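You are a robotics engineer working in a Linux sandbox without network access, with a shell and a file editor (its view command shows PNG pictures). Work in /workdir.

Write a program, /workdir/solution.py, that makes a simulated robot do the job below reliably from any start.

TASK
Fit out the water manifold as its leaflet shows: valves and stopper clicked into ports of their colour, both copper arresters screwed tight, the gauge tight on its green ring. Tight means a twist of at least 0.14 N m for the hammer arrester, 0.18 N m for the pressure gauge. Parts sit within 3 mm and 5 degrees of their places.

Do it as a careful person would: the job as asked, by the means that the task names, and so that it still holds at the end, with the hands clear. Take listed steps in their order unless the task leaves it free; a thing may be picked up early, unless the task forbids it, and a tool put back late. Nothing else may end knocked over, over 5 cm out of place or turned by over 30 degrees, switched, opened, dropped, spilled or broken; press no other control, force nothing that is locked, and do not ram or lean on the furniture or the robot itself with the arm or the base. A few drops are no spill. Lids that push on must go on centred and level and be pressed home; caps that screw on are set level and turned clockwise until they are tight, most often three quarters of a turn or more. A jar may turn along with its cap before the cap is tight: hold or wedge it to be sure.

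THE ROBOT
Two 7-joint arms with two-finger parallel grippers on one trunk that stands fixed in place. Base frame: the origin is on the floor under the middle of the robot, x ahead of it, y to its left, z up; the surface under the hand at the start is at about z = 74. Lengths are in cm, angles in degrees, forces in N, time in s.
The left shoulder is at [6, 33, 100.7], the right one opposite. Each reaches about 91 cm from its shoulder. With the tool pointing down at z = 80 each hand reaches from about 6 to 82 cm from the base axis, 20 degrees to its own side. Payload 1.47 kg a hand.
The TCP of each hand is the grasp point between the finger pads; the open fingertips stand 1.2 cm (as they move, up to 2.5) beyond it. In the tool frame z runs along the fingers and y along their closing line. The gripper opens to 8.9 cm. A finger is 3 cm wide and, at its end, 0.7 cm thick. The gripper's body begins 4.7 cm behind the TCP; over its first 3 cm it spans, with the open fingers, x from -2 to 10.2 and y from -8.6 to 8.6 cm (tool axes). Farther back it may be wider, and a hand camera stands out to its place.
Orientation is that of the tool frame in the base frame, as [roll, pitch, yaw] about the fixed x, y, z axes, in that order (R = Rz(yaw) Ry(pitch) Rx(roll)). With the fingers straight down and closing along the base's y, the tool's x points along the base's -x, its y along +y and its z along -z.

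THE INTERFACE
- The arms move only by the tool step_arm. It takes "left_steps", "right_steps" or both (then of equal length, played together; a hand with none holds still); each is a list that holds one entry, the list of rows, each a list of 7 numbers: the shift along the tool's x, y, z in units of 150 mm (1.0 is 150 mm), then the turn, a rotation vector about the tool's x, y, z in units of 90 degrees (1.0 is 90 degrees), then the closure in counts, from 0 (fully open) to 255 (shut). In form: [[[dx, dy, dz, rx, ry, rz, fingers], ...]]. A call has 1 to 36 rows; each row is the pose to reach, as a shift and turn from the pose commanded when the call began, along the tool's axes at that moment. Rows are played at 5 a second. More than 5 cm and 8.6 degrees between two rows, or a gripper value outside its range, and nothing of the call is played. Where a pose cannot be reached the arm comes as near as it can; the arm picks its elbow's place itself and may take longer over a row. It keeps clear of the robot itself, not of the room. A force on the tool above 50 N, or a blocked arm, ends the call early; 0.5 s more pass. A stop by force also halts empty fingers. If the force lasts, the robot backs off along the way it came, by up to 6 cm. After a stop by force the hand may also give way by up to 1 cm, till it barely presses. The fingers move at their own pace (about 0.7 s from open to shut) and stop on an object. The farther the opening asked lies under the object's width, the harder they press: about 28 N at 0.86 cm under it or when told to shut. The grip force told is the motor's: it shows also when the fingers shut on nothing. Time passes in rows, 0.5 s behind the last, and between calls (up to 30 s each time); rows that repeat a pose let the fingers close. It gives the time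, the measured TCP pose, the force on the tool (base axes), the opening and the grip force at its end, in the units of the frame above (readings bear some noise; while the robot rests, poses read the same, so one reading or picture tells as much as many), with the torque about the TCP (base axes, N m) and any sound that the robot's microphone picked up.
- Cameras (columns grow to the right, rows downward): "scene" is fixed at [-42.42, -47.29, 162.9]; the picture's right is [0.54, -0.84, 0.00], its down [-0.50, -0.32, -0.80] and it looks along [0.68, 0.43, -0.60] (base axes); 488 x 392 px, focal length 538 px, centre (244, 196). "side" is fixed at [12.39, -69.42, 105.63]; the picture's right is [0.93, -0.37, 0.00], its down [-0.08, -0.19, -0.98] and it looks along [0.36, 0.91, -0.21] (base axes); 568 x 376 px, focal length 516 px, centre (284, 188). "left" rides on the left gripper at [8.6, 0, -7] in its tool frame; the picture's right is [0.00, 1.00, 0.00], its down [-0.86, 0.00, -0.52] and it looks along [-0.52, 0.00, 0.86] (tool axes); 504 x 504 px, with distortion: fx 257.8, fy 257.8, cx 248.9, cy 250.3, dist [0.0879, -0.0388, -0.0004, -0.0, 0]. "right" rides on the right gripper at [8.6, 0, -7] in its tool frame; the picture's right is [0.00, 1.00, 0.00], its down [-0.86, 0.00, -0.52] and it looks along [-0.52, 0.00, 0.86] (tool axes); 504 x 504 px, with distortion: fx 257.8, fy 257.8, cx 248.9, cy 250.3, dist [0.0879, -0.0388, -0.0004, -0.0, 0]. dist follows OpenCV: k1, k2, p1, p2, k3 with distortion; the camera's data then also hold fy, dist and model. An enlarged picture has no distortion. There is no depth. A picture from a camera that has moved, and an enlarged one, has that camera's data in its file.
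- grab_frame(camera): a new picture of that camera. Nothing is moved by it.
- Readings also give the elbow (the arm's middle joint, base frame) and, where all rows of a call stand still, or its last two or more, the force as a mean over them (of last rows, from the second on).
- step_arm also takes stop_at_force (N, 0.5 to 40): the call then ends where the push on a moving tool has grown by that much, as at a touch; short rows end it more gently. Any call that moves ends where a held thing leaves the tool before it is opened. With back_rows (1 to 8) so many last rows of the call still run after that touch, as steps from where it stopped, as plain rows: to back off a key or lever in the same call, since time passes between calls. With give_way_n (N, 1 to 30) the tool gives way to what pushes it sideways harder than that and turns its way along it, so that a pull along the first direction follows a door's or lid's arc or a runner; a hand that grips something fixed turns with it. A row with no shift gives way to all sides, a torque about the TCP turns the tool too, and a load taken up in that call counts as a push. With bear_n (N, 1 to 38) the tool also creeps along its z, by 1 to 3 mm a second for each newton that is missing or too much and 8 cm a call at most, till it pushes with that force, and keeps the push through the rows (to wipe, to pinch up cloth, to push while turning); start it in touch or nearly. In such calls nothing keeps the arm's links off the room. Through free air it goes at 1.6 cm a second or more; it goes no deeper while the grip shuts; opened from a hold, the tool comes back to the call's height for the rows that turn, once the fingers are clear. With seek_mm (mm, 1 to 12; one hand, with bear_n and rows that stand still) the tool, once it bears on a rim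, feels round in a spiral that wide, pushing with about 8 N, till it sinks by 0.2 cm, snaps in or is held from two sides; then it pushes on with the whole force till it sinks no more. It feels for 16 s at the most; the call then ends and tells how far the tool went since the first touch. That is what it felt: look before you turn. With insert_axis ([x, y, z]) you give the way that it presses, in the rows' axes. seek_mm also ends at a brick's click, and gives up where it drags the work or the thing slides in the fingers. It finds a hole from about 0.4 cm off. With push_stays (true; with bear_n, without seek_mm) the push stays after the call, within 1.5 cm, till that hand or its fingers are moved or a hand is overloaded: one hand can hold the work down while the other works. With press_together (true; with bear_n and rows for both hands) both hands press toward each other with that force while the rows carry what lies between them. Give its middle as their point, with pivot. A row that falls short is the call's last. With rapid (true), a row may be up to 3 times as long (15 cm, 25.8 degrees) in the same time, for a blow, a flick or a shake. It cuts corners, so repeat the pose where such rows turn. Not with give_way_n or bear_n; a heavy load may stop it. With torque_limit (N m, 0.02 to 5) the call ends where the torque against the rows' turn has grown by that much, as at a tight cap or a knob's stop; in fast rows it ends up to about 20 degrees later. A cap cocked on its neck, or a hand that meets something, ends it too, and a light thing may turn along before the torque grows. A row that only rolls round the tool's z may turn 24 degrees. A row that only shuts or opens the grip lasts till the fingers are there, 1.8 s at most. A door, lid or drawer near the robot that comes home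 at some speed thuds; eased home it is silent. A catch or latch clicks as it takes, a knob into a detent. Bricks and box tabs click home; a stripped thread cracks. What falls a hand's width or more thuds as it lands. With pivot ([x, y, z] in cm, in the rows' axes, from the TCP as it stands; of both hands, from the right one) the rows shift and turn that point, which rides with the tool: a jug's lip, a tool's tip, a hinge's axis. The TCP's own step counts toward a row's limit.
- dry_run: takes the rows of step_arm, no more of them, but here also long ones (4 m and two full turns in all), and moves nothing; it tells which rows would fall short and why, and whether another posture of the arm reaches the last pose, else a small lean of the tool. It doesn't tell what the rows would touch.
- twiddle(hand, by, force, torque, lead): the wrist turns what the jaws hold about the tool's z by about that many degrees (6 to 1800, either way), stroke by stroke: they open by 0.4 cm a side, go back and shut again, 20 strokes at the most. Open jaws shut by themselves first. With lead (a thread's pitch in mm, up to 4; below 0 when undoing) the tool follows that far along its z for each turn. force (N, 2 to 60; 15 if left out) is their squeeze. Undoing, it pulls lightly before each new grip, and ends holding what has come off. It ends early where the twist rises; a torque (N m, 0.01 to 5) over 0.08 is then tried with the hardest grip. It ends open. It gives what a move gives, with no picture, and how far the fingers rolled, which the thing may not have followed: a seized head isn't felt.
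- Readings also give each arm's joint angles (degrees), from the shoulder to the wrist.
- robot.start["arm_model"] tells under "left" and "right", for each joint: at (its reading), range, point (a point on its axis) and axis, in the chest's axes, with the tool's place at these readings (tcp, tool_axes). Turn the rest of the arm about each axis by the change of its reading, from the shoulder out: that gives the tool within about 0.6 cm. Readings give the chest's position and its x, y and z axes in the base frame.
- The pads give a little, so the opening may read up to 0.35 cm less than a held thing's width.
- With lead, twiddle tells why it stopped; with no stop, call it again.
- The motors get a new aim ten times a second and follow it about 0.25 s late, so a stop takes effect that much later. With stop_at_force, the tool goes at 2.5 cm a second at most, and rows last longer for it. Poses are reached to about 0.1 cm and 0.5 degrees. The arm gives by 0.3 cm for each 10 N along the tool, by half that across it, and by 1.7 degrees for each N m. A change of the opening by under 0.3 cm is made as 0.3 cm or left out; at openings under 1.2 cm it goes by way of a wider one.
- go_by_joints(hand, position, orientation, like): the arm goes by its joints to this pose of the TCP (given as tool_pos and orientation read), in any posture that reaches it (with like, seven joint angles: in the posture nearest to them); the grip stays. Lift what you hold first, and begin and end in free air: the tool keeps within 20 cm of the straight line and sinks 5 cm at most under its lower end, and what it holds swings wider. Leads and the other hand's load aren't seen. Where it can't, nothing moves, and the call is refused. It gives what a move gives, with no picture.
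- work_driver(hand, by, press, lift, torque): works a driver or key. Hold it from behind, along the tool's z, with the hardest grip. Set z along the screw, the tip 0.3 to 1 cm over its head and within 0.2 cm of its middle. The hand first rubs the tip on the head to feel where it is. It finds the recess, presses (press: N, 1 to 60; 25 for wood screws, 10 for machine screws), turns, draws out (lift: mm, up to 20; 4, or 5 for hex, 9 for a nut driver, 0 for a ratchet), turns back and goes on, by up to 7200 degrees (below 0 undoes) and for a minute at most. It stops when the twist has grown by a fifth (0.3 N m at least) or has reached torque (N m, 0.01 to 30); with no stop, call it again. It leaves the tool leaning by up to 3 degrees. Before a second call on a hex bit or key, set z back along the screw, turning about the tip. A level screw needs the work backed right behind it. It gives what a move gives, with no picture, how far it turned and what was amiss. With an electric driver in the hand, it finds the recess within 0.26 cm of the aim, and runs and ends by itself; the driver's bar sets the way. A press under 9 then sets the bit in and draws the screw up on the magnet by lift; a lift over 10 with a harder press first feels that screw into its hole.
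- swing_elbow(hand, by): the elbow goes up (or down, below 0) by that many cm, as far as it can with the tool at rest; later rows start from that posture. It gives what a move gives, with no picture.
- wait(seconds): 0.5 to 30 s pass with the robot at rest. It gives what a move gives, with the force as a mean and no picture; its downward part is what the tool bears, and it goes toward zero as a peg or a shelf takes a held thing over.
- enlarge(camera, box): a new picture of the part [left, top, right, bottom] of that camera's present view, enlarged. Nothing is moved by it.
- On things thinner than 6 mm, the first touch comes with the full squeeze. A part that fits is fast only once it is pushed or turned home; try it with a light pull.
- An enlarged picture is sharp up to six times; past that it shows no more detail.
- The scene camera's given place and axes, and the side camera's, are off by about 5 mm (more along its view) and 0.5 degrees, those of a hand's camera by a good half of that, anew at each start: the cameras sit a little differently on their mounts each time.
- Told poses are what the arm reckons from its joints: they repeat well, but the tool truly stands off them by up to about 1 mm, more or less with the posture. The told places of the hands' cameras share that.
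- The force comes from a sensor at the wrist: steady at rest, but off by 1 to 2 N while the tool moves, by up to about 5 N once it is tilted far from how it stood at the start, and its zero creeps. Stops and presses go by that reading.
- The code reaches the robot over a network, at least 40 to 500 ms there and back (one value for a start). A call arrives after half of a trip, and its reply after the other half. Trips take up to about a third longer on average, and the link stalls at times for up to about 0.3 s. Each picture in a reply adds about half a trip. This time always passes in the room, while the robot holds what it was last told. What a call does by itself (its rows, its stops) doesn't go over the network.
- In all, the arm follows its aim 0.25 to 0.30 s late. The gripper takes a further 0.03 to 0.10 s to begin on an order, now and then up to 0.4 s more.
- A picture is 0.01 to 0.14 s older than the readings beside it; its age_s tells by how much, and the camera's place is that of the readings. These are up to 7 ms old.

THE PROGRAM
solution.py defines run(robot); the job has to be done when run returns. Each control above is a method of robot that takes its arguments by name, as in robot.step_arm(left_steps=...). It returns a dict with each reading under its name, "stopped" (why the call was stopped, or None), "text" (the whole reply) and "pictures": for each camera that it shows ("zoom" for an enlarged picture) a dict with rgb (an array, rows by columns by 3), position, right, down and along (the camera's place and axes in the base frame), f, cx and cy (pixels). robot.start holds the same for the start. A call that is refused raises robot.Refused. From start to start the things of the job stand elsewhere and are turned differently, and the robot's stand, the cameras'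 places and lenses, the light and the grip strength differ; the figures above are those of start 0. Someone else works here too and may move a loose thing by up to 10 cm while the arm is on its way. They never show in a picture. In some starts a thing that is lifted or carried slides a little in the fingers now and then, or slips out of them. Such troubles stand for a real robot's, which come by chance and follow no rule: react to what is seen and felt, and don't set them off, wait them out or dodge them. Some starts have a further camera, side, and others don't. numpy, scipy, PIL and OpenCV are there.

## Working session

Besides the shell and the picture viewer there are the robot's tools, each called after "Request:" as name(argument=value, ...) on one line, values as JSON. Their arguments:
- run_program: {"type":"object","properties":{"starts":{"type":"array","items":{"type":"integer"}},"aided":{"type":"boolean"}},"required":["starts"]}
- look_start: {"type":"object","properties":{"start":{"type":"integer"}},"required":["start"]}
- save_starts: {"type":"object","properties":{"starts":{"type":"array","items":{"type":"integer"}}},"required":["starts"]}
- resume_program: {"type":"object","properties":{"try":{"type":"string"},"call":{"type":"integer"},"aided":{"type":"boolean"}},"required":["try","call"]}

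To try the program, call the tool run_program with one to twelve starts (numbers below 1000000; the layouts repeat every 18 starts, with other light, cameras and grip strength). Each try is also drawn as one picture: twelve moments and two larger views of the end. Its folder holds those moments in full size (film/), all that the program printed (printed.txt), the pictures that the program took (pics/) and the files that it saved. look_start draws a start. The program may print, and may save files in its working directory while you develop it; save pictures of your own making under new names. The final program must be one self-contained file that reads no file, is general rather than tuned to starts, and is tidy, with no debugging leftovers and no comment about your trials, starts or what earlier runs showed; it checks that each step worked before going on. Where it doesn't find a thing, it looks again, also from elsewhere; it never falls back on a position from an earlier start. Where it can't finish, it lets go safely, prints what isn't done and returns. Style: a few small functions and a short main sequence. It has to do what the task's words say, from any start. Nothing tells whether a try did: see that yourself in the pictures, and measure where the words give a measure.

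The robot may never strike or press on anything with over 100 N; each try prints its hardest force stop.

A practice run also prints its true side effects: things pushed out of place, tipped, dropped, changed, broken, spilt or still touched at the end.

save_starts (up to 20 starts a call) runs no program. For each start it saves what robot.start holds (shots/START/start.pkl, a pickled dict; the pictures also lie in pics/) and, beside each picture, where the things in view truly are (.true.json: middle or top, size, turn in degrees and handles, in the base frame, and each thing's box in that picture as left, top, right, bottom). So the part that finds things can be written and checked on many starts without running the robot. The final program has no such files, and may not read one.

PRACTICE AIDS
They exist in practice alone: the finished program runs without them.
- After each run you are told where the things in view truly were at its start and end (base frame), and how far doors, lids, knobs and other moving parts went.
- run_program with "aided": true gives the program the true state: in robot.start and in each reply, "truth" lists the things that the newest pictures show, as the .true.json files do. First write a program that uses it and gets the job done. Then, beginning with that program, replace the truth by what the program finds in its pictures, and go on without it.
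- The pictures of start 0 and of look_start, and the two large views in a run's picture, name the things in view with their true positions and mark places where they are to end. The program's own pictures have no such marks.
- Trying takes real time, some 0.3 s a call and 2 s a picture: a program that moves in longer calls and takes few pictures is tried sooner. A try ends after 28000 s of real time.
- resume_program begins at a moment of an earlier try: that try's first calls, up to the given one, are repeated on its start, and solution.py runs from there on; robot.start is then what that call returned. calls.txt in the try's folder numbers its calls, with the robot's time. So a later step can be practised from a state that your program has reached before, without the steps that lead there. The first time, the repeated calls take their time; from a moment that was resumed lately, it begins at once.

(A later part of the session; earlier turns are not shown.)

```bash
cd /workdir; cat src/f_run.py
```

```text
# ---------------------------------------------------------------- looking round

def nearest(arms, target, parked=0):
    """The arms in the order of their nearness to the target; a parked one counts as that much farther."""
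    return sorted(arms, key=lambda arm: np.linalg.norm(arm.chain.shoulder - target) + parked * arm.parked())


def look(arms, target, radius, count=2):
    for arm in nearest(arms, target, parked=20):
        with suppress(Trouble):
            return arm.look(target, radius, count)
    raise Trouble("no place to look from")


def locate(arms):
    """Finds the manifold roughly, from where the hands are or with them tilted."""
    robot, bench, views = arms[0].robot, arms[0].bench, []
    for tilt in (0, 20, -40):
        for arm in arms:
            if tilt:
                arm.move(axes=arm.axes @ Rotation.from_euler("y", tilt, degrees=True).as_matrix(), stop_at_force=10)
            box = [0, 0, *arm.lens["rgb"].shape[1::-1]]
            views.append(View(robot.enlarge(camera=arm.side, box=box)["pictures"]["zoom"]))
        if find_manifold(views, bench):
            return
    raise Trouble("the manifold was not found")


def measure(arms):
    """Measures the manifold's place, by touch and by sight, and calibrates the cameras on it."""
    bench, views = arms[0].bench, {}
    for arm in nearest(arms, bench.origin)[::-1]:
        views[arm] = arm.look(bench.origin + 3 * UP, 15, 4, turning=300)
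    every = sum(views.values(), [])
    find_manifold(every, bench)
    rim = bench.place(np.array([COLD - (PORT_RADIUS + BORE_RADIUS) / 2, PORT_YS[0], PORT_TOP]))
    bench.origin[2] += press(arms, rim, 3) - rim[2]
    calibrate(views, bench)
    for arm in arms:
        arm.bench_colour = bench_colour(views[arm], bench)


def tiles(bench, near):
    """The middles of pictures that cover the bench, the nearest first."""
    centres = bench.place(grid(range(-21, 8, 14), range(-42, 29, 14), [1.3]))
    return sorted(centres, key=lambda centre: np.linalg.norm((centre - near) * [1.8, 1, 0]))


def survey(arms):
    """Looks over the bench until all parts and the block are found."""
    bench, every = arms[0].bench, []
    for centre in tiles(bench, bench.place(np.array([-15, 0, 0])))[:12]:
        if bench.missing():
            with suppress(Trouble):
                every += look(arms, centre, 12.5)
                take_stock(every[-2:], bench, centre, 10.5)
    find_block(every, bench)


def look_closely(arms, part, thorough=False):
    """The part as it lies now, or None if it isn't there."""
    bench, centre = arms[0].bench, part.at(part.kind.length / 2)
    take_stock(look(arms, centre, 7, 2 + thorough), bench, centre, 6, thorough)
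    here = [other for other in bench.loose if np.linalg.norm(other.at(other.kind.length / 2) - centre) < 2.5]
    sure = [other for other in here if other.score > SURE - 0.05 * thorough]
    bench.loose = [other for other in bench.loose if other in sure or other not in here and other is not part]
    return max((other for other in sure if other.kind is part.kind), key=lambda other: other.score, default=None)


def scan(arms, near, thorough=False):
    """Takes stock of the bench round this place."""
    bench = arms[0].bench
    centre = np.r_[near[:2], bench.origin[2] + 1.3]
    with suppress(Trouble):
        take_stock(look(arms, centre, 12.5, 2 + thorough), bench, centre, 10.5, thorough)


def find(arms, kind, near):
    """A loose part of this kind, seen from close by; one on the manifold goes first. The search spreads out from near."""
    bench = arms[0].bench
    failures = lambda part: sum(np.linalg.norm(way.place - part.head) < 4 for way in bench.failures)
    doubt = lambda part: failures(part) - part.score - 0.9 * bench.on_plate(part.head)
    for thorough in (False, True):
        for centre in [near] + tiles(bench, near):
            for _ in range(4):
                known = min((part for part in bench.loose if part.kind is kind), key=doubt, default=None)
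                if known and (part := look_closely(arms, known, thorough)):
                    return part
                centre = known.head if known and known.score > SURE else centre
            scan(arms, centre, thorough)
    raise Defeat(f"no {kind.name} was found")


def seated(arms, goal, proud):
    """Whether two pictures show a part on this seat, at most that proud of it. One that sits askew counts as loose."""
    bench, kind = arms[0].bench, goal.kind
    bench.loose.append(Part(kind, goal.head + PROUD * UP, UP))
    views = look(arms, goal.at(kind.length / 2), 5.5 + kind.length / 4)
    bench.loose = [part for part in bench.loose if not goal.crowds(part)]
    poses = np.array([np.r_[goal.head + up * UP, UP] for up in (0, PROUD, kind.entry)])
    seen = best_fit(kind, poses, views, lambda heads, axes: 0.1 * (1 - axes[:, 2]))
    x, y, z = seen.head - goal.head
    there, straight = seen.score > HINT, np.hypot(x, y) < 0.4 and -0.4 < z < proud and seen.axis[2] > 0.97
    if there and not straight:
        bench.loose.append(seen)
    return there and straight


# ---------------------------------------------------------------- handling

def hover(way, opening=None):
    """Brings the hand over the way's pose."""
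    if opening is not None:
        way.arm.move(opening=opening)
    way.arm.travel(way.posture)


def press(arms, point, force):
    """Presses on the point with the lowest edge of the shut fingers. Returns the height at which they bear on it."""
    yaw, tilt = grid(YAWS[::2], range(-30, 31, 15)).T
    axes = hand_axes(yaw, tilt)
    above = point + 0.4 * UP + PAD_HALF * np.sign(tilt)[:, None] * axes[..., 0]
    way = cheapest(ways_to(arms, above, axes, FINGERTIP * UP[None], 0, None, 10 * np.abs(tilt)[:, None]))
    if way is None:
        raise Trouble("no way to press there")
    arm = way.arm
    hover(way, 0)
    if arm.lower(way.place - 1.6 * UP, way.axes, force=3) < 2.5 and arm.stopped:
        arm.bear(force)
    height = placed(hand_points(0)[0], arm.place, arm.axes)[:, 2].min()
    arm.rise(LIFT)
    return height


def pick(way, part):
    arm, bench = way.arm, way.arm.bench
    hover(way, way.opening)
    doubted = any(np.linalg.norm(other.place - way.place) < 3 for other in bench.failures)
    bench.failures.append(way)
    if not doubted and not sight_again(arm, part):
        raise Trouble(f"the {part.kind.name} is not where it was")
    if arm.lower(way.place, way.axes) > 0.3:
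        raise Trouble(f"the fingers met something at the {part.kind.name}")
    arm.move(opening=0)
    if not -0.9 < arm.width - way.width < 0.4:
        raise Trouble(f"the {part.kind.name} was not gripped well")
    if not arm.comes_free():
        raise Trouble(f"the {part.kind.name} did not come free")
    bench.failures.pop()
    bench.loose.remove(part)
    arm.held = part.pinched(way.place, way.axes)
    arm.rise(LIFT - 2)


def let_go(arm, opening):
    arm.held = None
    arm.move(opening=opening)
    arm.rise(LIFT)


def lay_down(arms, arm):
    """Puts the held part on a free place of the bench."""
    way = cheapest(layings(arm, nearest(arms, arm.bench.origin)[0]))
    if way is None:
        raise Trouble(f"no place to put the {arm.held.kind.name} down")
    hover(way)
    arm.lower(way.place, way.axes, force=4)
    arm.bench.loose.append(arm.held.moved(arm.place, arm.axes))
    let_go(arm, way.opening)


def hover_over_seat(arm, goal, stay):
    """Brings the held part over its seat; stay weighs keeping the arm's posture."""
    ways = seatings(arm, arm.held, arm.width, goal)
    way = cheapest(way._replace(cost=way.cost + stay * np.abs(way.posture - arm.q).max()) for way in ways)
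    if way is None:
        raise Trouble(f"the {goal.kind.name} can't be seated from this grip")
    hover(way)
    return way


def feel_in(arm, way, goal):
    """Lowers the held part onto its seat, and feels for the hole if it stops short. Returns whether it went in."""
    short = arm.lower(way.place - PROUD * UP, way.axes, force=4)
    if goal.kind.entry - 0.6 < short < goal.kind.entry + 1:
        arm.move(rest=1, bear_n=8, seek_mm=5, insert_axis=(-UP @ way.axes).tolist())
        arm.check_hold()
    tip = arm.held.moved(arm.place, arm.axes).at(0) - goal.at(0)
    return -0.7 < tip[2] < max(goal.kind.entry - 0.5, 0.85) and np.hypot(*tip[:2]) < 0.9


def insert(arm, goal):
    """Sets the held part into its port or onto its stud, and lets go."""
    for _ in range(2):
        hover_over_seat(arm, goal, 0.1)
        with suppress(Trouble):
            sight_held(arm)
        way = hover_over_seat(arm, goal, 1)
        if feel_in(arm, way, goal) or not arm.comes_free():
            return let_go(arm, way.opening)
        arm.bench.failures.append(way)
        arm.rise(LIFT - 3)
    raise Trouble(f"the {goal.kind.name} did not go in")


def screw(arms, goal):
    """Turns the part clockwise, stroke by stroke, until it is tight. Returns False if it isn't there."""
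    way, arc = strokes(arms, goal)
    arm, kind = way.arm, goal.kind
    hover(way, way.opening)
    if arm.lower(way.place, way.axes) > 0.3:
        raise Trouble(f"the fingers met something at the {kind.name}")
    snug, pace = False, 20 if way.axes[2, 2] < -0.999 else 8
    for _ in range(int(6 * 360 / arc)):
        slack = arm.torque[2]
        arm.move(opening=0)
        if abs(arm.width - way.width) > 0.45:
            return False
        if snug:
            twist = arm.tighten(1.4 * kind.twist, slack)
            snug = twist > 0.08
        else:
            twist, snug = 0, not arm.move(way.place - 0.12 * UP, turned(-arc) @ way.axes, turn=pace, torque_limit=0.1)
        arm.move(opening=way.opening)
        if twist > 1.15 * kind.twist:
            arm.rise(LIFT)
            return True
        arm.move(way.place, way.axes, turn=pace)
    raise Trouble(f"the {kind.name} did not get tight")


# ---------------------------------------------------------------- the job

def fetch(arms, goal, near):
    """Takes a part for this seat so that it can go there, laying it or its neighbours anew where need be."""
    bench = arms[0].bench
    for _ in range(5):
        part = find(arms, goal.kind, near)
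        ways, near = grips(arms, part), part.head
        if way := direct_grip(ways, part, goal):
            pick(way, part)
            return way.arm
        for other in [] if ways else sorted(bench.loose, key=lambda other: np.linalg.norm(other.head - near)):
            if other is not part and np.linalg.norm(other.head - near) < 9 and grips(arms, other):
                part = look_closely(arms, other)
                ways = grips(arms, part) if part else []
                break
        if not ways:
            bench.failures.append(Way(0, None, near, np.eye(3), 0, 0, None))
            raise Trouble(f"there is no way to grip the {goal.kind.name}")
        way = min(ways, key=lambda way: way.cost + 500 * max(abs(way.axes[:, 2] @ part.axis) - 0.75, 0))
        pick(way, part)
        lay_down(arms, way.arm)
    raise Trouble(f"the {goal.kind.name} can't be taken the right way round")


def fasten(arms, goal):
    """Makes the part on this seat fast. Returns False if it has to be fetched anew."""
    top = goal.at(goal.kind.length)
    if goal.kind is RING:
        return seated(arms, goal, 0.4)
    if goal.kind.twist and not screw(arms, goal):
        return False
    excess = press(arms, top, 3 if goal.kind.twist else 35) - top[2]
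    if goal.kind.twist and excess > 0.2:
        raise Trouble(f"the {goal.kind.name} is not screwed down")
    return -0.35 < excess < 0.2


def clear_hands(arms):
    """Brings the hands up from the work, empty."""
    for arm in arms:
        if not arm.held and arm.opening == 0 and arm.width > 0.4:
            arm.move(opening=min(arm.width + 0.8, OPEN))
        if arm.place[2] < BENCH_Z + 20 and arm.room(arm.q[None])[0] < 3:
            arm.rise(LIFT)
        if arm.held:
            lay_down(arms, arm)


def fit(arms, kind, seat):
    """Fits one part. After a mishap it looks at the seat, and for what has fallen, and tries anew."""
    bench = arms[0].bench
    goal, unsure = Part(kind, bench.place(seat) + kind.middle * UP, UP), False
    for attempt in range(1, 11):
        near = min((arm.place for arm in arms), key=lambda place: place[2])
        try:
            clear_hands(arms)
            if not (unsure and seated(arms, goal, 0.9)):
                if unsure and kind in bench.missing():
                    scan(arms, near)
                insert(fetch(arms, goal, near), goal)
            bench.fitted.append(goal)
            if fasten(arms, goal):
                return bench.failures.clear()
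            bench.loose.append(goal)
            trouble, unsure = "it is not home", False
        except (Trouble, arms[0].robot.Refused) as error:
            trouble, unsure = error, True
        print(f"{kind.name}, attempt {attempt}: {trouble}")
        bench.fitted = [part for part in bench.fitted if part is not goal]
    raise Defeat(f"the {kind.name} could not be fitted")


def run(robot):
    bench = Bench()
    arms = [Arm(robot, side, bench) for side in ("left", "right")]
    arms[0].other, arms[1].other = arms[::-1]
    bench.columns = [Solid(arm.chain.shoulder + 8 * UP, 0, (0, 0), 7.5) for arm in arms]
    try:
        locate(arms)
        for arm in arms:
            arm.choose_home()
        measure(arms)
        survey(arms)
        for kind, seat in LEAFLET:
            fit(arms, kind, seat)
    except (Defeat, Trouble, robot.Refused) as trouble:
        print(f"Stopped: {trouble}. Not fitted:", ", ".join(kind.name for kind, _ in LEAFLET[len(bench.fitted):]))
    for arm in arms + arms:
        with suppress(Trouble, robot.Refused):
            clear_hands(arms)
            arm.park()
```

```bash
cd /workdir; cat devlog.py devstress.py pm.py pp.py t14.py lg.sh; ls runs; df -h /workdir | tail -1; nproc; free -g
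```

```text
# ---- dev wrapper
import time as _time, traceback as _tb, functools as _ft, builtins as _bi
np.set_printoptions(precision=2, suppress=True, linewidth=200)
_LOG = open("log.txt", "w"); _S = dict(t=0, truth=[], depth=0, pics=0, bench=None)
def _log(*a): _bi.print(f"{_S['t']:6.1f}", " " * _S['depth'], *a, file=_LOG, flush=True)
def print(*a): _log("PRINT", *a); _bi.print(int(_S['t']), *[str(x)[:110] for x in a])
def _fmt(v):
    b = _S['bench']
    if isinstance(v, Part): return f"<{v.kind.name} {b.local(v.head) if v.head[2] > 50 else v.head} {v.axis} {v.score:.2f}{_err(v) if v.head[2] > 50 else ''}>"
    if isinstance(v, Way): return f"<{v.arm and v.arm.side} c{v.cost:.0f} {b.local(v.place)} yaw{bearing(v.axes[:,0]):.0f} tilt{np.degrees(np.arcsin(v.axes[2,0])):.0f} w{v.width:.1f}/{v.opening:.1f} q{np.round(v.posture).astype(int).tolist()}>"
    if isinstance(v, Kind): return v.name
    if isinstance(v, Arm): return v.side
    if isinstance(v, tuple): return " ".join(map(_fmt, v))
    if isinstance(v, list): return "" if v and isinstance(v[0], Arm) else f"[{len(v)}]" + (_fmt(v[0]) if v and isinstance(v[0], Way) else "")
    if isinstance(v, np.ndarray) and v.shape == (3,) and v[2] > 50 and b.origin is not None: return str(b.local(v))
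    return f"{v:.2f}" if isinstance(v, float) else "" if isinstance(v, (Bench, dict)) else str(v)
def _err(p):
    key = {"red valve": "cartridge", "blue valve": "cartridge"}.get(p.kind.name, p.kind.name)
    c = [t for t in _S['truth'] if key in t['name']]
    if not c: return ""
    m = p.at(p.kind.length / 2); t = min(c, key=lambda t: np.linalg.norm(m - t['centre']))
    return f" err{m - t['centre']} tilt{np.degrees(np.arccos(p.axis[2])):.0f}/{t['tilt']}"
def _wrap(name):
    f = globals()[name]
    def g(*a, **k):
        if name == "sight_held": _prior = a[0].held.moved(a[0].place, a[0].axes)
        _log(name, _fmt(a)); _S['depth'] += 1; t0 = _time.process_time()
        try: r = f(*a, **k)
        finally: _S['depth'] -= 1
        if name == "sight_held": _log("HELD prior", _fmt(_prior), "seen", _fmt(a[0].held.moved(a[0].place, a[0].axes)))
        elif name == "survey": [_log("  stock", _fmt(p)) for p in _S['bench'].loose]; _log("  block", _S['bench'].block and _fmt(_S['bench'].block[0].top))
        elif name == "measure": _log("= origin", _S['bench'].origin, _S['bench'].yaw, [x.eye_error for x in a[0]])
        elif r is not None: _log("=", _fmt(r), f"({_time.process_time() - t0:.1f}s)")
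        return r
    globals()[name] = g
for _n in "measure survey look_closely seated scan fasten press pick lay_down insert screw grips direct_grip strokes sight_again sight_held fit".split(): _wrap(_n)
_bf = best_fit
_m = match
def match(*a):
    r = _m(*a)
    if len(r) == 1: _log("  prior score", r, [_m(*a[:3], [v], a[4]) for v in a[3]])
    return r
def best_fit(*a):
    r = _bf(*a)
    if len(a[2]) == 1 or a[3].__name__ != "unsupported": _log("  fit", _fmt(r))
    return r
_T0 = Arm.tighten
def _T1(s, *a):
    r = _T0(s, *a); _log("TIGHTEN", round(float(r), 2)); return r
Arm.tighten = _T1
_B0 = Bench.__init__
def _B1(s): _B0(s); _S['bench'] = s
Bench.__init__ = _B1
class _Robot:
    def __init__(s, r): s.r, s.start, s.Refused, s.n = r, r.start, r.Refused, 0
    def __getattr__(s, name):
        def call(**k):
            s.n += 1
            try: r = getattr(s.r, name)(**k)
            except s.Refused as e: _log("REFUSED", name, e); raise
            _S['t'] = r.get('time', _S['t']); b = _S['bench']
            if r.get('truth'): _S['truth'] = r['truth']
            if _S['pics'] > _S.get('cap', 300): raise RuntimeError("picture cap")
            if name == "enlarge": _S['pics'] += 1; _log(f"#{s.n} pic{_S['pics']}", k['camera']); return r
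            h = k.get('hand') or ('left' if 'left_steps' in k else 'right'); p = np.array(r[h + '_tool_pos'])
            opts = {a: v for a, v in k.items() if a in ('bear_n', 'stop_at_force', 'torque_limit', 'seek_mm')}
            extra = f"dq{np.abs(np.array(k['like']) - r[h + '_joint angles']).max():.0f}" if 'like' in k else f"F{r[h + '_force']} T{r[h + '_ft_torque'][2]}"
            _log(f"#{s.n} {name[:4]} {h[0]}", b.local(p) if b.origin is not None else p, r[h + '_orientation'], f"w{r[h + '_width']}", extra, opts or "", (r['stopped'] or "").split("; the comm")[0][-70:], r.get('heard') or "")
            if r['stopped'] and ('block' in r['stopped'] or '50' in r['stopped'] or name != 'step_arm') or 'crack' in str(r.get('heard')): print("!!", s.n, name, r['stopped'], r.get('heard'))
            return r
        return call
_run = run
def run(robot):
    t0 = _time.time()
    try: _run(_Robot(robot))
    except Exception: _log(_tb.format_exc()); _bi.print(_tb.format_exc()[-600:])
    print("END fitted", len(_S['bench'].fitted), "pics", _S['pics'], "cpu", int(_time.process_time()), "real", int(_time.time() - t0), "MB", __import__("resource").getrusage(0).ru_maxrss // 1024)


# ---- dev stress test: drops parts on purpose over the manifold
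_rng = np.random.default_rng(); _done = set(); _H0 = hover_over_seat; _F0 = fit
def hover_over_seat(arm, goal, stay):
    if id(goal) not in _done:
        _done.add(id(goal)); _done.add(goal)
        if _rng.random() < (0.45 if goal.kind in (RED, BLUE) else 0.65):
            way = cheapest(seatings(arm, arm.held, arm.width, goal))
            if way:
                arm.other.park(); legs = arm.route(way.posture)
                for q in legs[:-1]: arm.go(q)
                f = 1 if _rng.random() < 0.5 else _rng.uniform(0.55, 1)
                arm.go(arm.q + f * (legs[-1] - arm.q))
                _log("DROP", arm.held.kind.name, _fmt(arm.held.moved(arm.place, arm.axes).head))
                arm.move(opening=arm.width + 1.2, rest=2); arm.move(opening=0); arm.check_hold()
    return _H0(arm, goal, stay)
def fit(arms, kind, seat):
    _S['cap'] = _S['pics'] + 60
    try: _F0(arms, kind, seat)
    except (Defeat, RuntimeError) as e:
        print("GAVE UP", kind.name, e); _S['cap'] += 60; _S['bench'].failures.clear(); _S['lost'] = _S.get('lost', 0) + 1
        _log("TRUTH", [(t['name'], _S['bench'].local(np.array(t['centre'])).round(1).tolist(), t['tilt']) for t in _S['truth'] if 'mailer' not in t['name']])
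        if _S['lost'] > 1 or kind is RING: raise Defeat("stress over")
"""pm.py run:pic ... -> tmp/m.png"""
import sys,glob,cv2,re
from data import sheet
ims=[]
for a in sys.argv[1:]:
    r,n=a.split(':'); F=sorted(glob.glob(f'runs/{r}/pics/*_zoom.png'),key=lambda f:int(re.findall(r'(\d+)_zoom',f)[0])); ims.append(cv2.imread(F[int(n)-1])[:,:,::-1])
sheet(ims,cols=min(4,len(ims)),size=340,labels=[a[4:] for a in sys.argv[1:]])
"""pp.py run_dir picnumbers... -> tmp/m.png"""
import sys,glob,cv2,re
from data import sheet
r=sys.argv[1]; F=sorted(glob.glob(f'runs/{r}/pics/*_zoom.png'),key=lambda f:int(re.findall(r'(\d+)_zoom',f)[0]))
ns=[int(a) for a in sys.argv[2:]]
sheet([cv2.imread(F[n-1])[:,:,::-1] for n in ns],cols=min(4,len(ns)),size=340,labels=ns)
"""stopper/gauge scores, true and phantom, on run-016 data"""
from t6 import *
import os
if os.environ.get('PATCH'): exec(open(os.environ['PATCH']).read())
ims=[]
for n in map(int,sys.argv[1:]):
    d,b,arms=setup(n); out=[]; ph=[]
    for what,R in (('tile',10.5),('part',6)):
        L=[l for l in d['log'] if l['tag'][0]==what]; key=lambda l:(tuple(l['tag'][2]) if what=='part' else l['tag'],l['hand'])
        for tag in dict.fromkeys(map(key,L)):
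            g=[l for l in L if key(l)==tag][:2]
            if len(g)<2: continue
            c=np.array(tag[0]) if what=='part' else b.place(np.array([*tag[0][1:],1.3]))
            vs=[View(l['pic'],arms[l['hand']].col,arms[l['hand']].eye_error) for l in g]
            for kind,name in ((STOPPER,'blanking stopper'),(GAUGE,'pressure gauge')):
                t=[t for t in d['truth'] if t['name']==name][0]; found=False
                for p in search(kind,vs,b,c,R,False):
                    e=mid(p)-t['centre']
                    if np.linalg.norm(e)<1.2:
                        found=True; out.append(f"{kind.name[0]}{what[0]} {p.score:.2f} e{np.linalg.norm(e):.2f} t{np.degrees(np.arccos(p.axis[2])):.0f}")
                        if kind is STOPPER and what=='part' and np.hypot(*(c-t['centre'])[:2])<1: ims+=[draw(v,[p]) for v in vs]
                    else:
                        o=min(d['truth'],key=lambda t:np.linalg.norm(mid(p)-t['centre'])); on=o['name'][:5] if np.linalg.norm(mid(p)-o['centre'])<3 else b.local(p.head).round(0)
                        ph.append(f"{kind.name[0]}{what[0]}{p.score:.2f}@{on}")
                if not found and np.abs(c-t['centre'])[:2].max()<R-3.5: out.append(f'{kind.name[0]}{what[0]} MISSED')
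    print(n,' | '.join(sorted(out))); print('   ph',' '.join(ph))
sheet(ims[:18],cols=6,size=260)
#!/bin/bash
# lg.sh RUN FROM TO [width]: compact log between times
awk -v a=$2 -v b=$3 '$1+0>=a && $1+0<=b' runs/$1/log.txt | grep -v -E "^ *[0-9.]+ +(#[0-9]+ pic|grips|direct_grip|sight_again|look_closely|= True)" | sed -E 's/ +/ /g; s/\[ /[/g; s/, /,/g; s/ q\[[^]]*\]//; s/red valve/R/g; s/blue valve/B/g; s/\{.stop_at_force.: ([0-9]+)\}/saf\1/; s/[0-9]+ \((left|right) hand\): the force on the tool changed by as much as was asked/STOP/' | cut -c1-${4:-170}
002_start0
003_start0
004_start0
005_start0
006_start0
007_start0
008_start0
009_start0
010_start0
011_start0
012_start0
013_start0
014_start0
014_start15
014_start17
015_start3
016_start18
016_start19
016_start20
016_start21
016_start22
016_start23
016_start24
016_start25
016_start26
017_start19
017_start20
017_start21
017_start27
018_start19
018_start21
018_start23
019_start23
020_start19
020_start21
020_start22
020_start23
020_start24
021_start18
021_start19
021_start21
021_start22
021_start23
021_start24
022_start20
022_start23
022_start25
022_start26
022_start27
022_start28
022_start29
022_start34
023_start30
023_start31
023_start32
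023_start33
023_start35
023_start37
023_start40
023_start45
023_start52
/dev/vda        252G  3.6G   78G   5% /
2
               total        used        free      shared  buff/cache   available
Mem:               3           0           3           0           0           3
Swap:              0           0           0
```

```bash
cd /workdir; cat t11.py fake.py; cat t9.py; cat data.py
```

```text
"""whole control flow on a kinematic stand-in with vision patched out"""
import sys,os,pickle,numpy as np,copy
from scipy.spatial.transform import Rotation as Rot
import t9
n=int(sys.argv[1]); t9.world(n); loose,block,origin,yaw=pickle.load(open(f'tmp/w{n}.pkl','rb')); start=t9.get(n)['start']
src=open('solution.py').read(); os.makedirs(f'tmp/f{n}',exist_ok=True); os.chdir(f'tmp/f{n}'); G={}; exec(src,G); Part=G['Part']
K={k.name:k for k,_ in G['LEAFLET']}; world=[Part(K[k],h,a,s) for k,h,a,s in loose if s>.6]
class Fake:
    class Refused(Exception): pass
    def __init__(s): s.start=start; s.r=dict(start); s.ch={h:G['Chain'](start,h) for h in ('left','right')}; s.held=None; s.turn=0
    def pose(s,h): return np.array(s.r[h+'_tool_pos']),Rot.from_euler('xyz',s.r[h+'_orientation'],degrees=True).as_matrix()
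    def put(s,h,p,R,q):
        if s.held and h==s.hh:
            p0,R0=s.pose(h); s.held.head=p+R@R0.T@(s.held.head-p0); s.held.axis=R@R0.T@s.held.axis
        s.r=dict(s.r,stopped=None,heard=None); s.r[h+'_tool_pos']=list(p); s.r[h+'_orientation']=Rot.from_matrix(R).as_euler('xyz',degrees=True).round(2).tolist(); s.r[h+'_joint angles']=list(q); return s.r
    def go_by_joints(s,hand,position,orientation,like):
        s.r['time']+=1.2+np.abs(np.array(like)-s.r[hand+'_joint angles']).max()/52
        return s.put(hand,np.array(position),Rot.from_euler('xyz',orientation,degrees=True).as_matrix(),like)
    def step_arm(s,**k):
        h='left' if 'left_steps' in k else 'right'; rows=np.array(k[h+'_steps'][0]); row=rows[-1]; p,R=s.pose(h); s.r['time']+=.5+.2*len(rows)
        d=np.diff(np.vstack([np.zeros(7),rows]),axis=0); roll=np.abs(d[:,:5]).max()<1e-2
        assert len(rows)<=36 and np.linalg.norm(d[:,:3],axis=1).max()*15<5 and np.linalg.norm(d[:,3:6],axis=1).max()*90<(24 if roll else 8.6),rows
        p=p+R@row[:3]*15; R=R@Rot.from_rotvec(row[3:6]*90,degrees=True).as_matrix(); w=8.88*(1-row[6]/255)
        if k.get('stop_at_force')==4 and s.held and p[2]>79 and abs(s.held.axis[2])>.9: s.held.score=0; s.turn=0
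        if k.get('stop_at_force')==3: p=p+[0,0,1.2]
        q,ok=s.ch[h].inverse(p[None],R[None],np.array([s.r[h+'_joint angles']],float),30)
        if not ok[0]: G['print']('UNREACHED',q[0].round())
        r=s.put(h,p,R,q[0])
        if w<.1 and r[h+'_width']>.1 and not s.held:
            c=[x for x in world if min(np.linalg.norm(x.at(t)-p) for t in (x.kind.hold,x.kind.length/2,x.kind.length))<2.8]
            s.held=min(c,key=lambda x:np.linalg.norm(x.head-p)) if c else None; s.hh=h
        if w>.1 and s.held and h==s.hh: s.held=None
        r[h+'_width']=round(w if not s.held or h!=s.hh else s.held.kind.length if abs(s.held.axis@R[:,1])>.7 else 2*s.held.kind.radius,2)
        r[h+'_force']=[0,0,r[h+'_force'][2]+40] if abs(row[2]-.01)<.002 else [0,0,0]
        if 'torque_limit' in k:
            s.turn+=1
            if s.turn>3: r['stopped']='torque'
        r[h+'_ft_torque']=[0,0,.3*(abs(np.linalg.norm(row[3:6])*90-1)<.01)]
        return r
    def enlarge(s,camera,box): return dict(pictures=dict(zoom=start['pictures'][camera]))
def fm(v,b): b.origin=origin.copy() if b.origin is None else b.origin; b.yaw=yaw; return True
def ts(v,b,c,r,th=False):
    near=lambda p,r:np.hypot(*(p.head-c)[:2])<r
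    b.loose=[p for p in b.loose if not near(p,r)]+[copy.copy(p) for p in world if p.score and near(p,r)]
def fb(v,b): b.block=[G['Solid'](*x) for x in block]
G.update(View=lambda *a:None,find_manifold=fm,calibrate=lambda *a:None,bench_colour=lambda *a:None,take_stock=ts,find_block=fb,sight_again=lambda *a:True,sight_held=lambda a:a.other.look_across(a.held.moved(a.place,a.axes).head,5),seated=lambda a,g,p:p<.5)
G['run'](Fake())
"""kinematic stand-in for quick offline checks"""
import pickle,numpy as np
from scipy.spatial.transform import Rotation
class Fake:
    class Refused(Exception): pass
    def __init__(s,n,G):
        s.start=pickle.load(open(f'shots/{n}/start.pkl','rb')); s.r=dict(s.start); s.G=G
        import json,glob
        s.start['truth']=[t for f in glob.glob(f'shots/{n}/pics/*.true.json') for t in json.load(open(f))['things']]
        s.ch={h:G['Chain'](s.start,h) for h in ('left','right')}
    def put(s,h,p,R,q):
        s.r=dict(s.r); s.r[h+'_tool_pos']=list(p); s.r[h+'_orientation']=list(Rotation.from_matrix(R).as_euler('xyz',degrees=True)); s.r[h+'_joint angles']=list(q); return s.r
    def go_by_joints(s,hand,position,orientation,like):
        s.r['time']+=1.2+np.abs(np.array(like)-s.r[hand+'_joint angles']).max()/52
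        return s.put(hand,position,Rotation.from_euler('xyz',orientation,degrees=True).as_matrix(),like)
    def step_arm(s,**k): return s.r
    def enlarge(s,camera,box): return dict(s.r,pictures=dict(zoom=s.start['pictures'][camera]),truth=s.start['truth'])
from data import *
import time,sys,glob
exec(''.join(open(f).read() for f in sorted(glob.glob('src/[a-z]_*.py'))))
class A: pass
class Rb: pass
def world(n):
    d=get(n); L=d['log']; b=Bench(); b.origin=d['origin'].copy(); r=Rb(); r.start=d['start']
    arms=[Arm(r,s,b) for s in ('left','right')]; arms[0].other,arms[1].other=arms[::-1]
    b.columns=[Solid(a.chain.shoulder+8*UP,0,(0,0),7.5) for a in arms]
    try: b.loose,b.block,b.origin,b.yaw=pickle.load(open(f'tmp/w{n}.pkl','rb')); K={k.name:k for k,_ in LEAFLET}; b.loose=[Part(K[k],h,a,s) for k,h,a,s in b.loose]; b.block=[Solid(*s) for s in b.block]
    except FileNotFoundError:
        V={a:[View(l['pic']) for l in L if l['tag']=='calib' and l['hand']==a.side] for a in arms}
        calibrate(V,b); col={a.side:(bench_colour(V[a],b),a.eye_error) for a in arms}; allv=[View(l['pic'],*col[l['hand']]) for l in L if l['tag'][0]=='tile']
        find_block(allv,b)
        P=[l for l in L if l['tag'][0]=='part']
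        for c in dict.fromkeys(tuple(l['tag'][2]) for l in P):
            vs=[View(l['pic'],*col[l['hand']]) for l in P if tuple(l['tag'][2])==c]
            if len(vs)>1: take_stock(vs,b,np.array(c),6)
        pickle.dump(([(p.kind.name,p.head,p.axis,p.score) for p in b.loose],[tuple(s) for s in b.block],b.origin,b.yaw),open(f'tmp/w{n}.pkl','wb'))
    for a in arms: a.choose_home()
    for a in arms: a.q=a.home; a.place,a.axes=(v[0] for v in a.chain.forward(a.q[None])[:2])
    return b,arms
def W(w): return f"{w.arm.side[0]} c{w.cost:.0f} y{bearing(w.axes[:,0]):.0f} t{np.degrees(np.arcsin(w.axes[2,0])):.0f} o{w.opening-w.width:.1f} w{w.width:.1f}"
if __name__=='__main__':
  for n in map(int,sys.argv[1:]):
    b,arms=world(n); print('==',n,{k.name:v for k,v in b.missing().items()},len(b.loose))
    for kind,seat in LEAFLET:
        goal=Part(kind,b.place(seat)+kind.middle*UP,UP); t0=time.time()
        ps=[p for p in b.parts() if p.kind is kind and p in b.loose]
        if not ps: continue
        p=max(ps,key=lambda p:p.score); ws=grips(arms,p); t1=time.time(); w=direct_grip(ws,p,goal); s=''
        b.loose.remove(p)
        if w: s='direct '+W(w)+' -> '+W(cheapest(seatings(w.arm,p.pinched(w.place,w.axes),w.width,goal)))
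        elif ws:
            w=ws[0]; a=w.arm; old=a.place,a.axes; a.held=p.pinched(w.place,w.axes); a.width=w.width; a.place,a.axes=w.place,w.axes
            l=cheapest(layings(a,arms[0])); s='RELAY '+W(w)+' -> '+(W(l)+str(b.local(l.place)) if l else 'NONE'); a.held=None; a.place,a.axes=old
        else: s='NO GRIP'
        b.fitted.append(goal)
        if kind.twist: w,arc=strokes(arms,goal); s+=f' turn {W(w)} arc{arc}'
        print(f'{kind.name[:5]} {b.local(p.head).round(0)} h{bearing(p.axis):.0f} z{p.axis[2]:.1f} {t1-t0:.1f}+{time.time()-t1:.1f}s {s}')
import pickle,glob,cv2,numpy as np
def get(n):
    d=pickle.load(open(sorted(glob.glob(f'runs/*_start{n}/data.pkl'))[-1],'rb'))
    for l in d['log']: l['pic']['rgb']=cv2.imdecode(l['pic']['rgb'],1)
    return d
def sheet(ims,out='tmp/m.png',cols=4,size=400,labels=None):
    t=[cv2.resize(np.ascontiguousarray(i[:,:,::-1]),(size,size),interpolation=cv2.INTER_AREA if i.shape[0]>size else cv2.INTER_NEAREST) for i in ims]
    for k,l in enumerate(labels or []): cv2.putText(t[k],str(l),(3,14),0,.45,(0,255,255),1)
    while len(t)%cols: t.append(t[0]*0)
    cv2.imwrite(out,np.vstack([np.hstack(t[k:k+cols]) for k in range(0,len(t),cols)]))
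np.set_printoptions(precision=2,suppress=True,linewidth=170)
```

```bash
cd /workdir; ls runs/023_start37 runs/023_start37/pics | head -40; cat runs/023_start37/pics/$(ls runs/023_start37/pics | grep json | sed -n 20p); grep -n -E "origin|stopper" runs/023_start37/log.txt | cut -c1-200 | head -40
```

```text
runs/023_start37:
calls.txt
film
film.png
log.txt
pics
printed.txt
solution.py

runs/023_start37/pics:
000_left.json
000_left.png
000_right.json
000_right.png
000_scene.json
000_scene.png
000_side.json
000_side.png
001_zoom.json
001_zoom.png
002_zoom.json
002_zoom.png
006_zoom.json
006_zoom.png
008_zoom.json
008_zoom.png
011_zoom.json
011_zoom.png
013_zoom.json
013_zoom.png
017_zoom.json
017_zoom.png
019_zoom.json
019_zoom.png
022_zoom.json
022_zoom.png
025_zoom.json
025_zoom.png
037_zoom.json
037_zoom.png
{"position": [30.68, -12.31, 102.66], "right": [-0.4987, -0.8667, -0.0003], "down": [-0.8319, 0.4786, 0.281], "along": [-0.2434, 0.1404, -0.9597], "f": 549.4, "cx": 428.7, "cy": 406.8, "age_s": 0.031}30:  48.0  = origin [56.02  9.71 73.99] 0.42768050383957446 [array([ 0.38, -0.32, -0.06, -0.07,  0.74, -0.02]), array([-0.21,  0.72, -0.06,  0.46,  0.15,  0.14])]
124: 116.7    stock <stopper [-5.12 31.4   1.27] [ 0.93 -0.36  0.04] 0.52 err[-0.07 -0.15  0.03] tilt87/90>
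577: 601.9  fit  stopper [3.4  2.95 4.  ]
578: 601.9   look_closely  <stopper [-5.12 31.4   1.27] [ 0.93 -0.36  0.04] 0.52 err[-0.07 -0.15  0.03] tilt87/90> False
660: 668.0   look_closely  <stopper [-5.14 31.5   1.27] [ 0.95 -0.32 -0.02] 0.52 err[-0.1  -0.08  0.08] tilt91/90> False
777: 748.8   look_closely  <stopper [ 6.56 -6.21  1.84] [0.09 0.88 0.46] 0.49 err[ 12.55 -38.65   0.27] tilt62/90> True
809: 771.4   look_closely  <stopper [  7.14 -14.2    1.26] [-0.11  0.99  0.02] 0.52 err[ 13.35 -46.72   0.04] tilt89/90> True
826: 783.2   look_closely  <stopper [  7.13 -10.28   1.24] [ 0.06 -1.    0.  ] 0.49 err[ 13.18 -41.23   0.04] tilt90/90> True
843: 792.3   look_closely  <stopper [  7.23 -14.36   1.28] [-0.21  0.98  0.06] 0.53 err[ 13.52 -46.87   0.02] tilt86/90> True
846: 799.0  PRINT GAVE UP stopper picture cap
847: 799.0  TRUTH [('sealing ring', [-14.3, -18.1, 0.4], 0), ('valve cartridge', [-2.4, 28.2, 1.3], 90), ('valve cartridge', [3.5, 13.3, 6.4], 0), ('valve cartridge', [-22.9, -11.6, 1.3], 78), ('blank
2123:2037.7  TRUTH [('sealing ring', [-3.5, -13.6, 5.0], 0), ('valve cartridge', [-3.4, -2.3, 6.4], 0), ('valve cartridge', [3.5, 13.3, 6.4], 0), ('valve cartridge', [-3.3, 13.3, 6.4], 0), ('blanking 
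```

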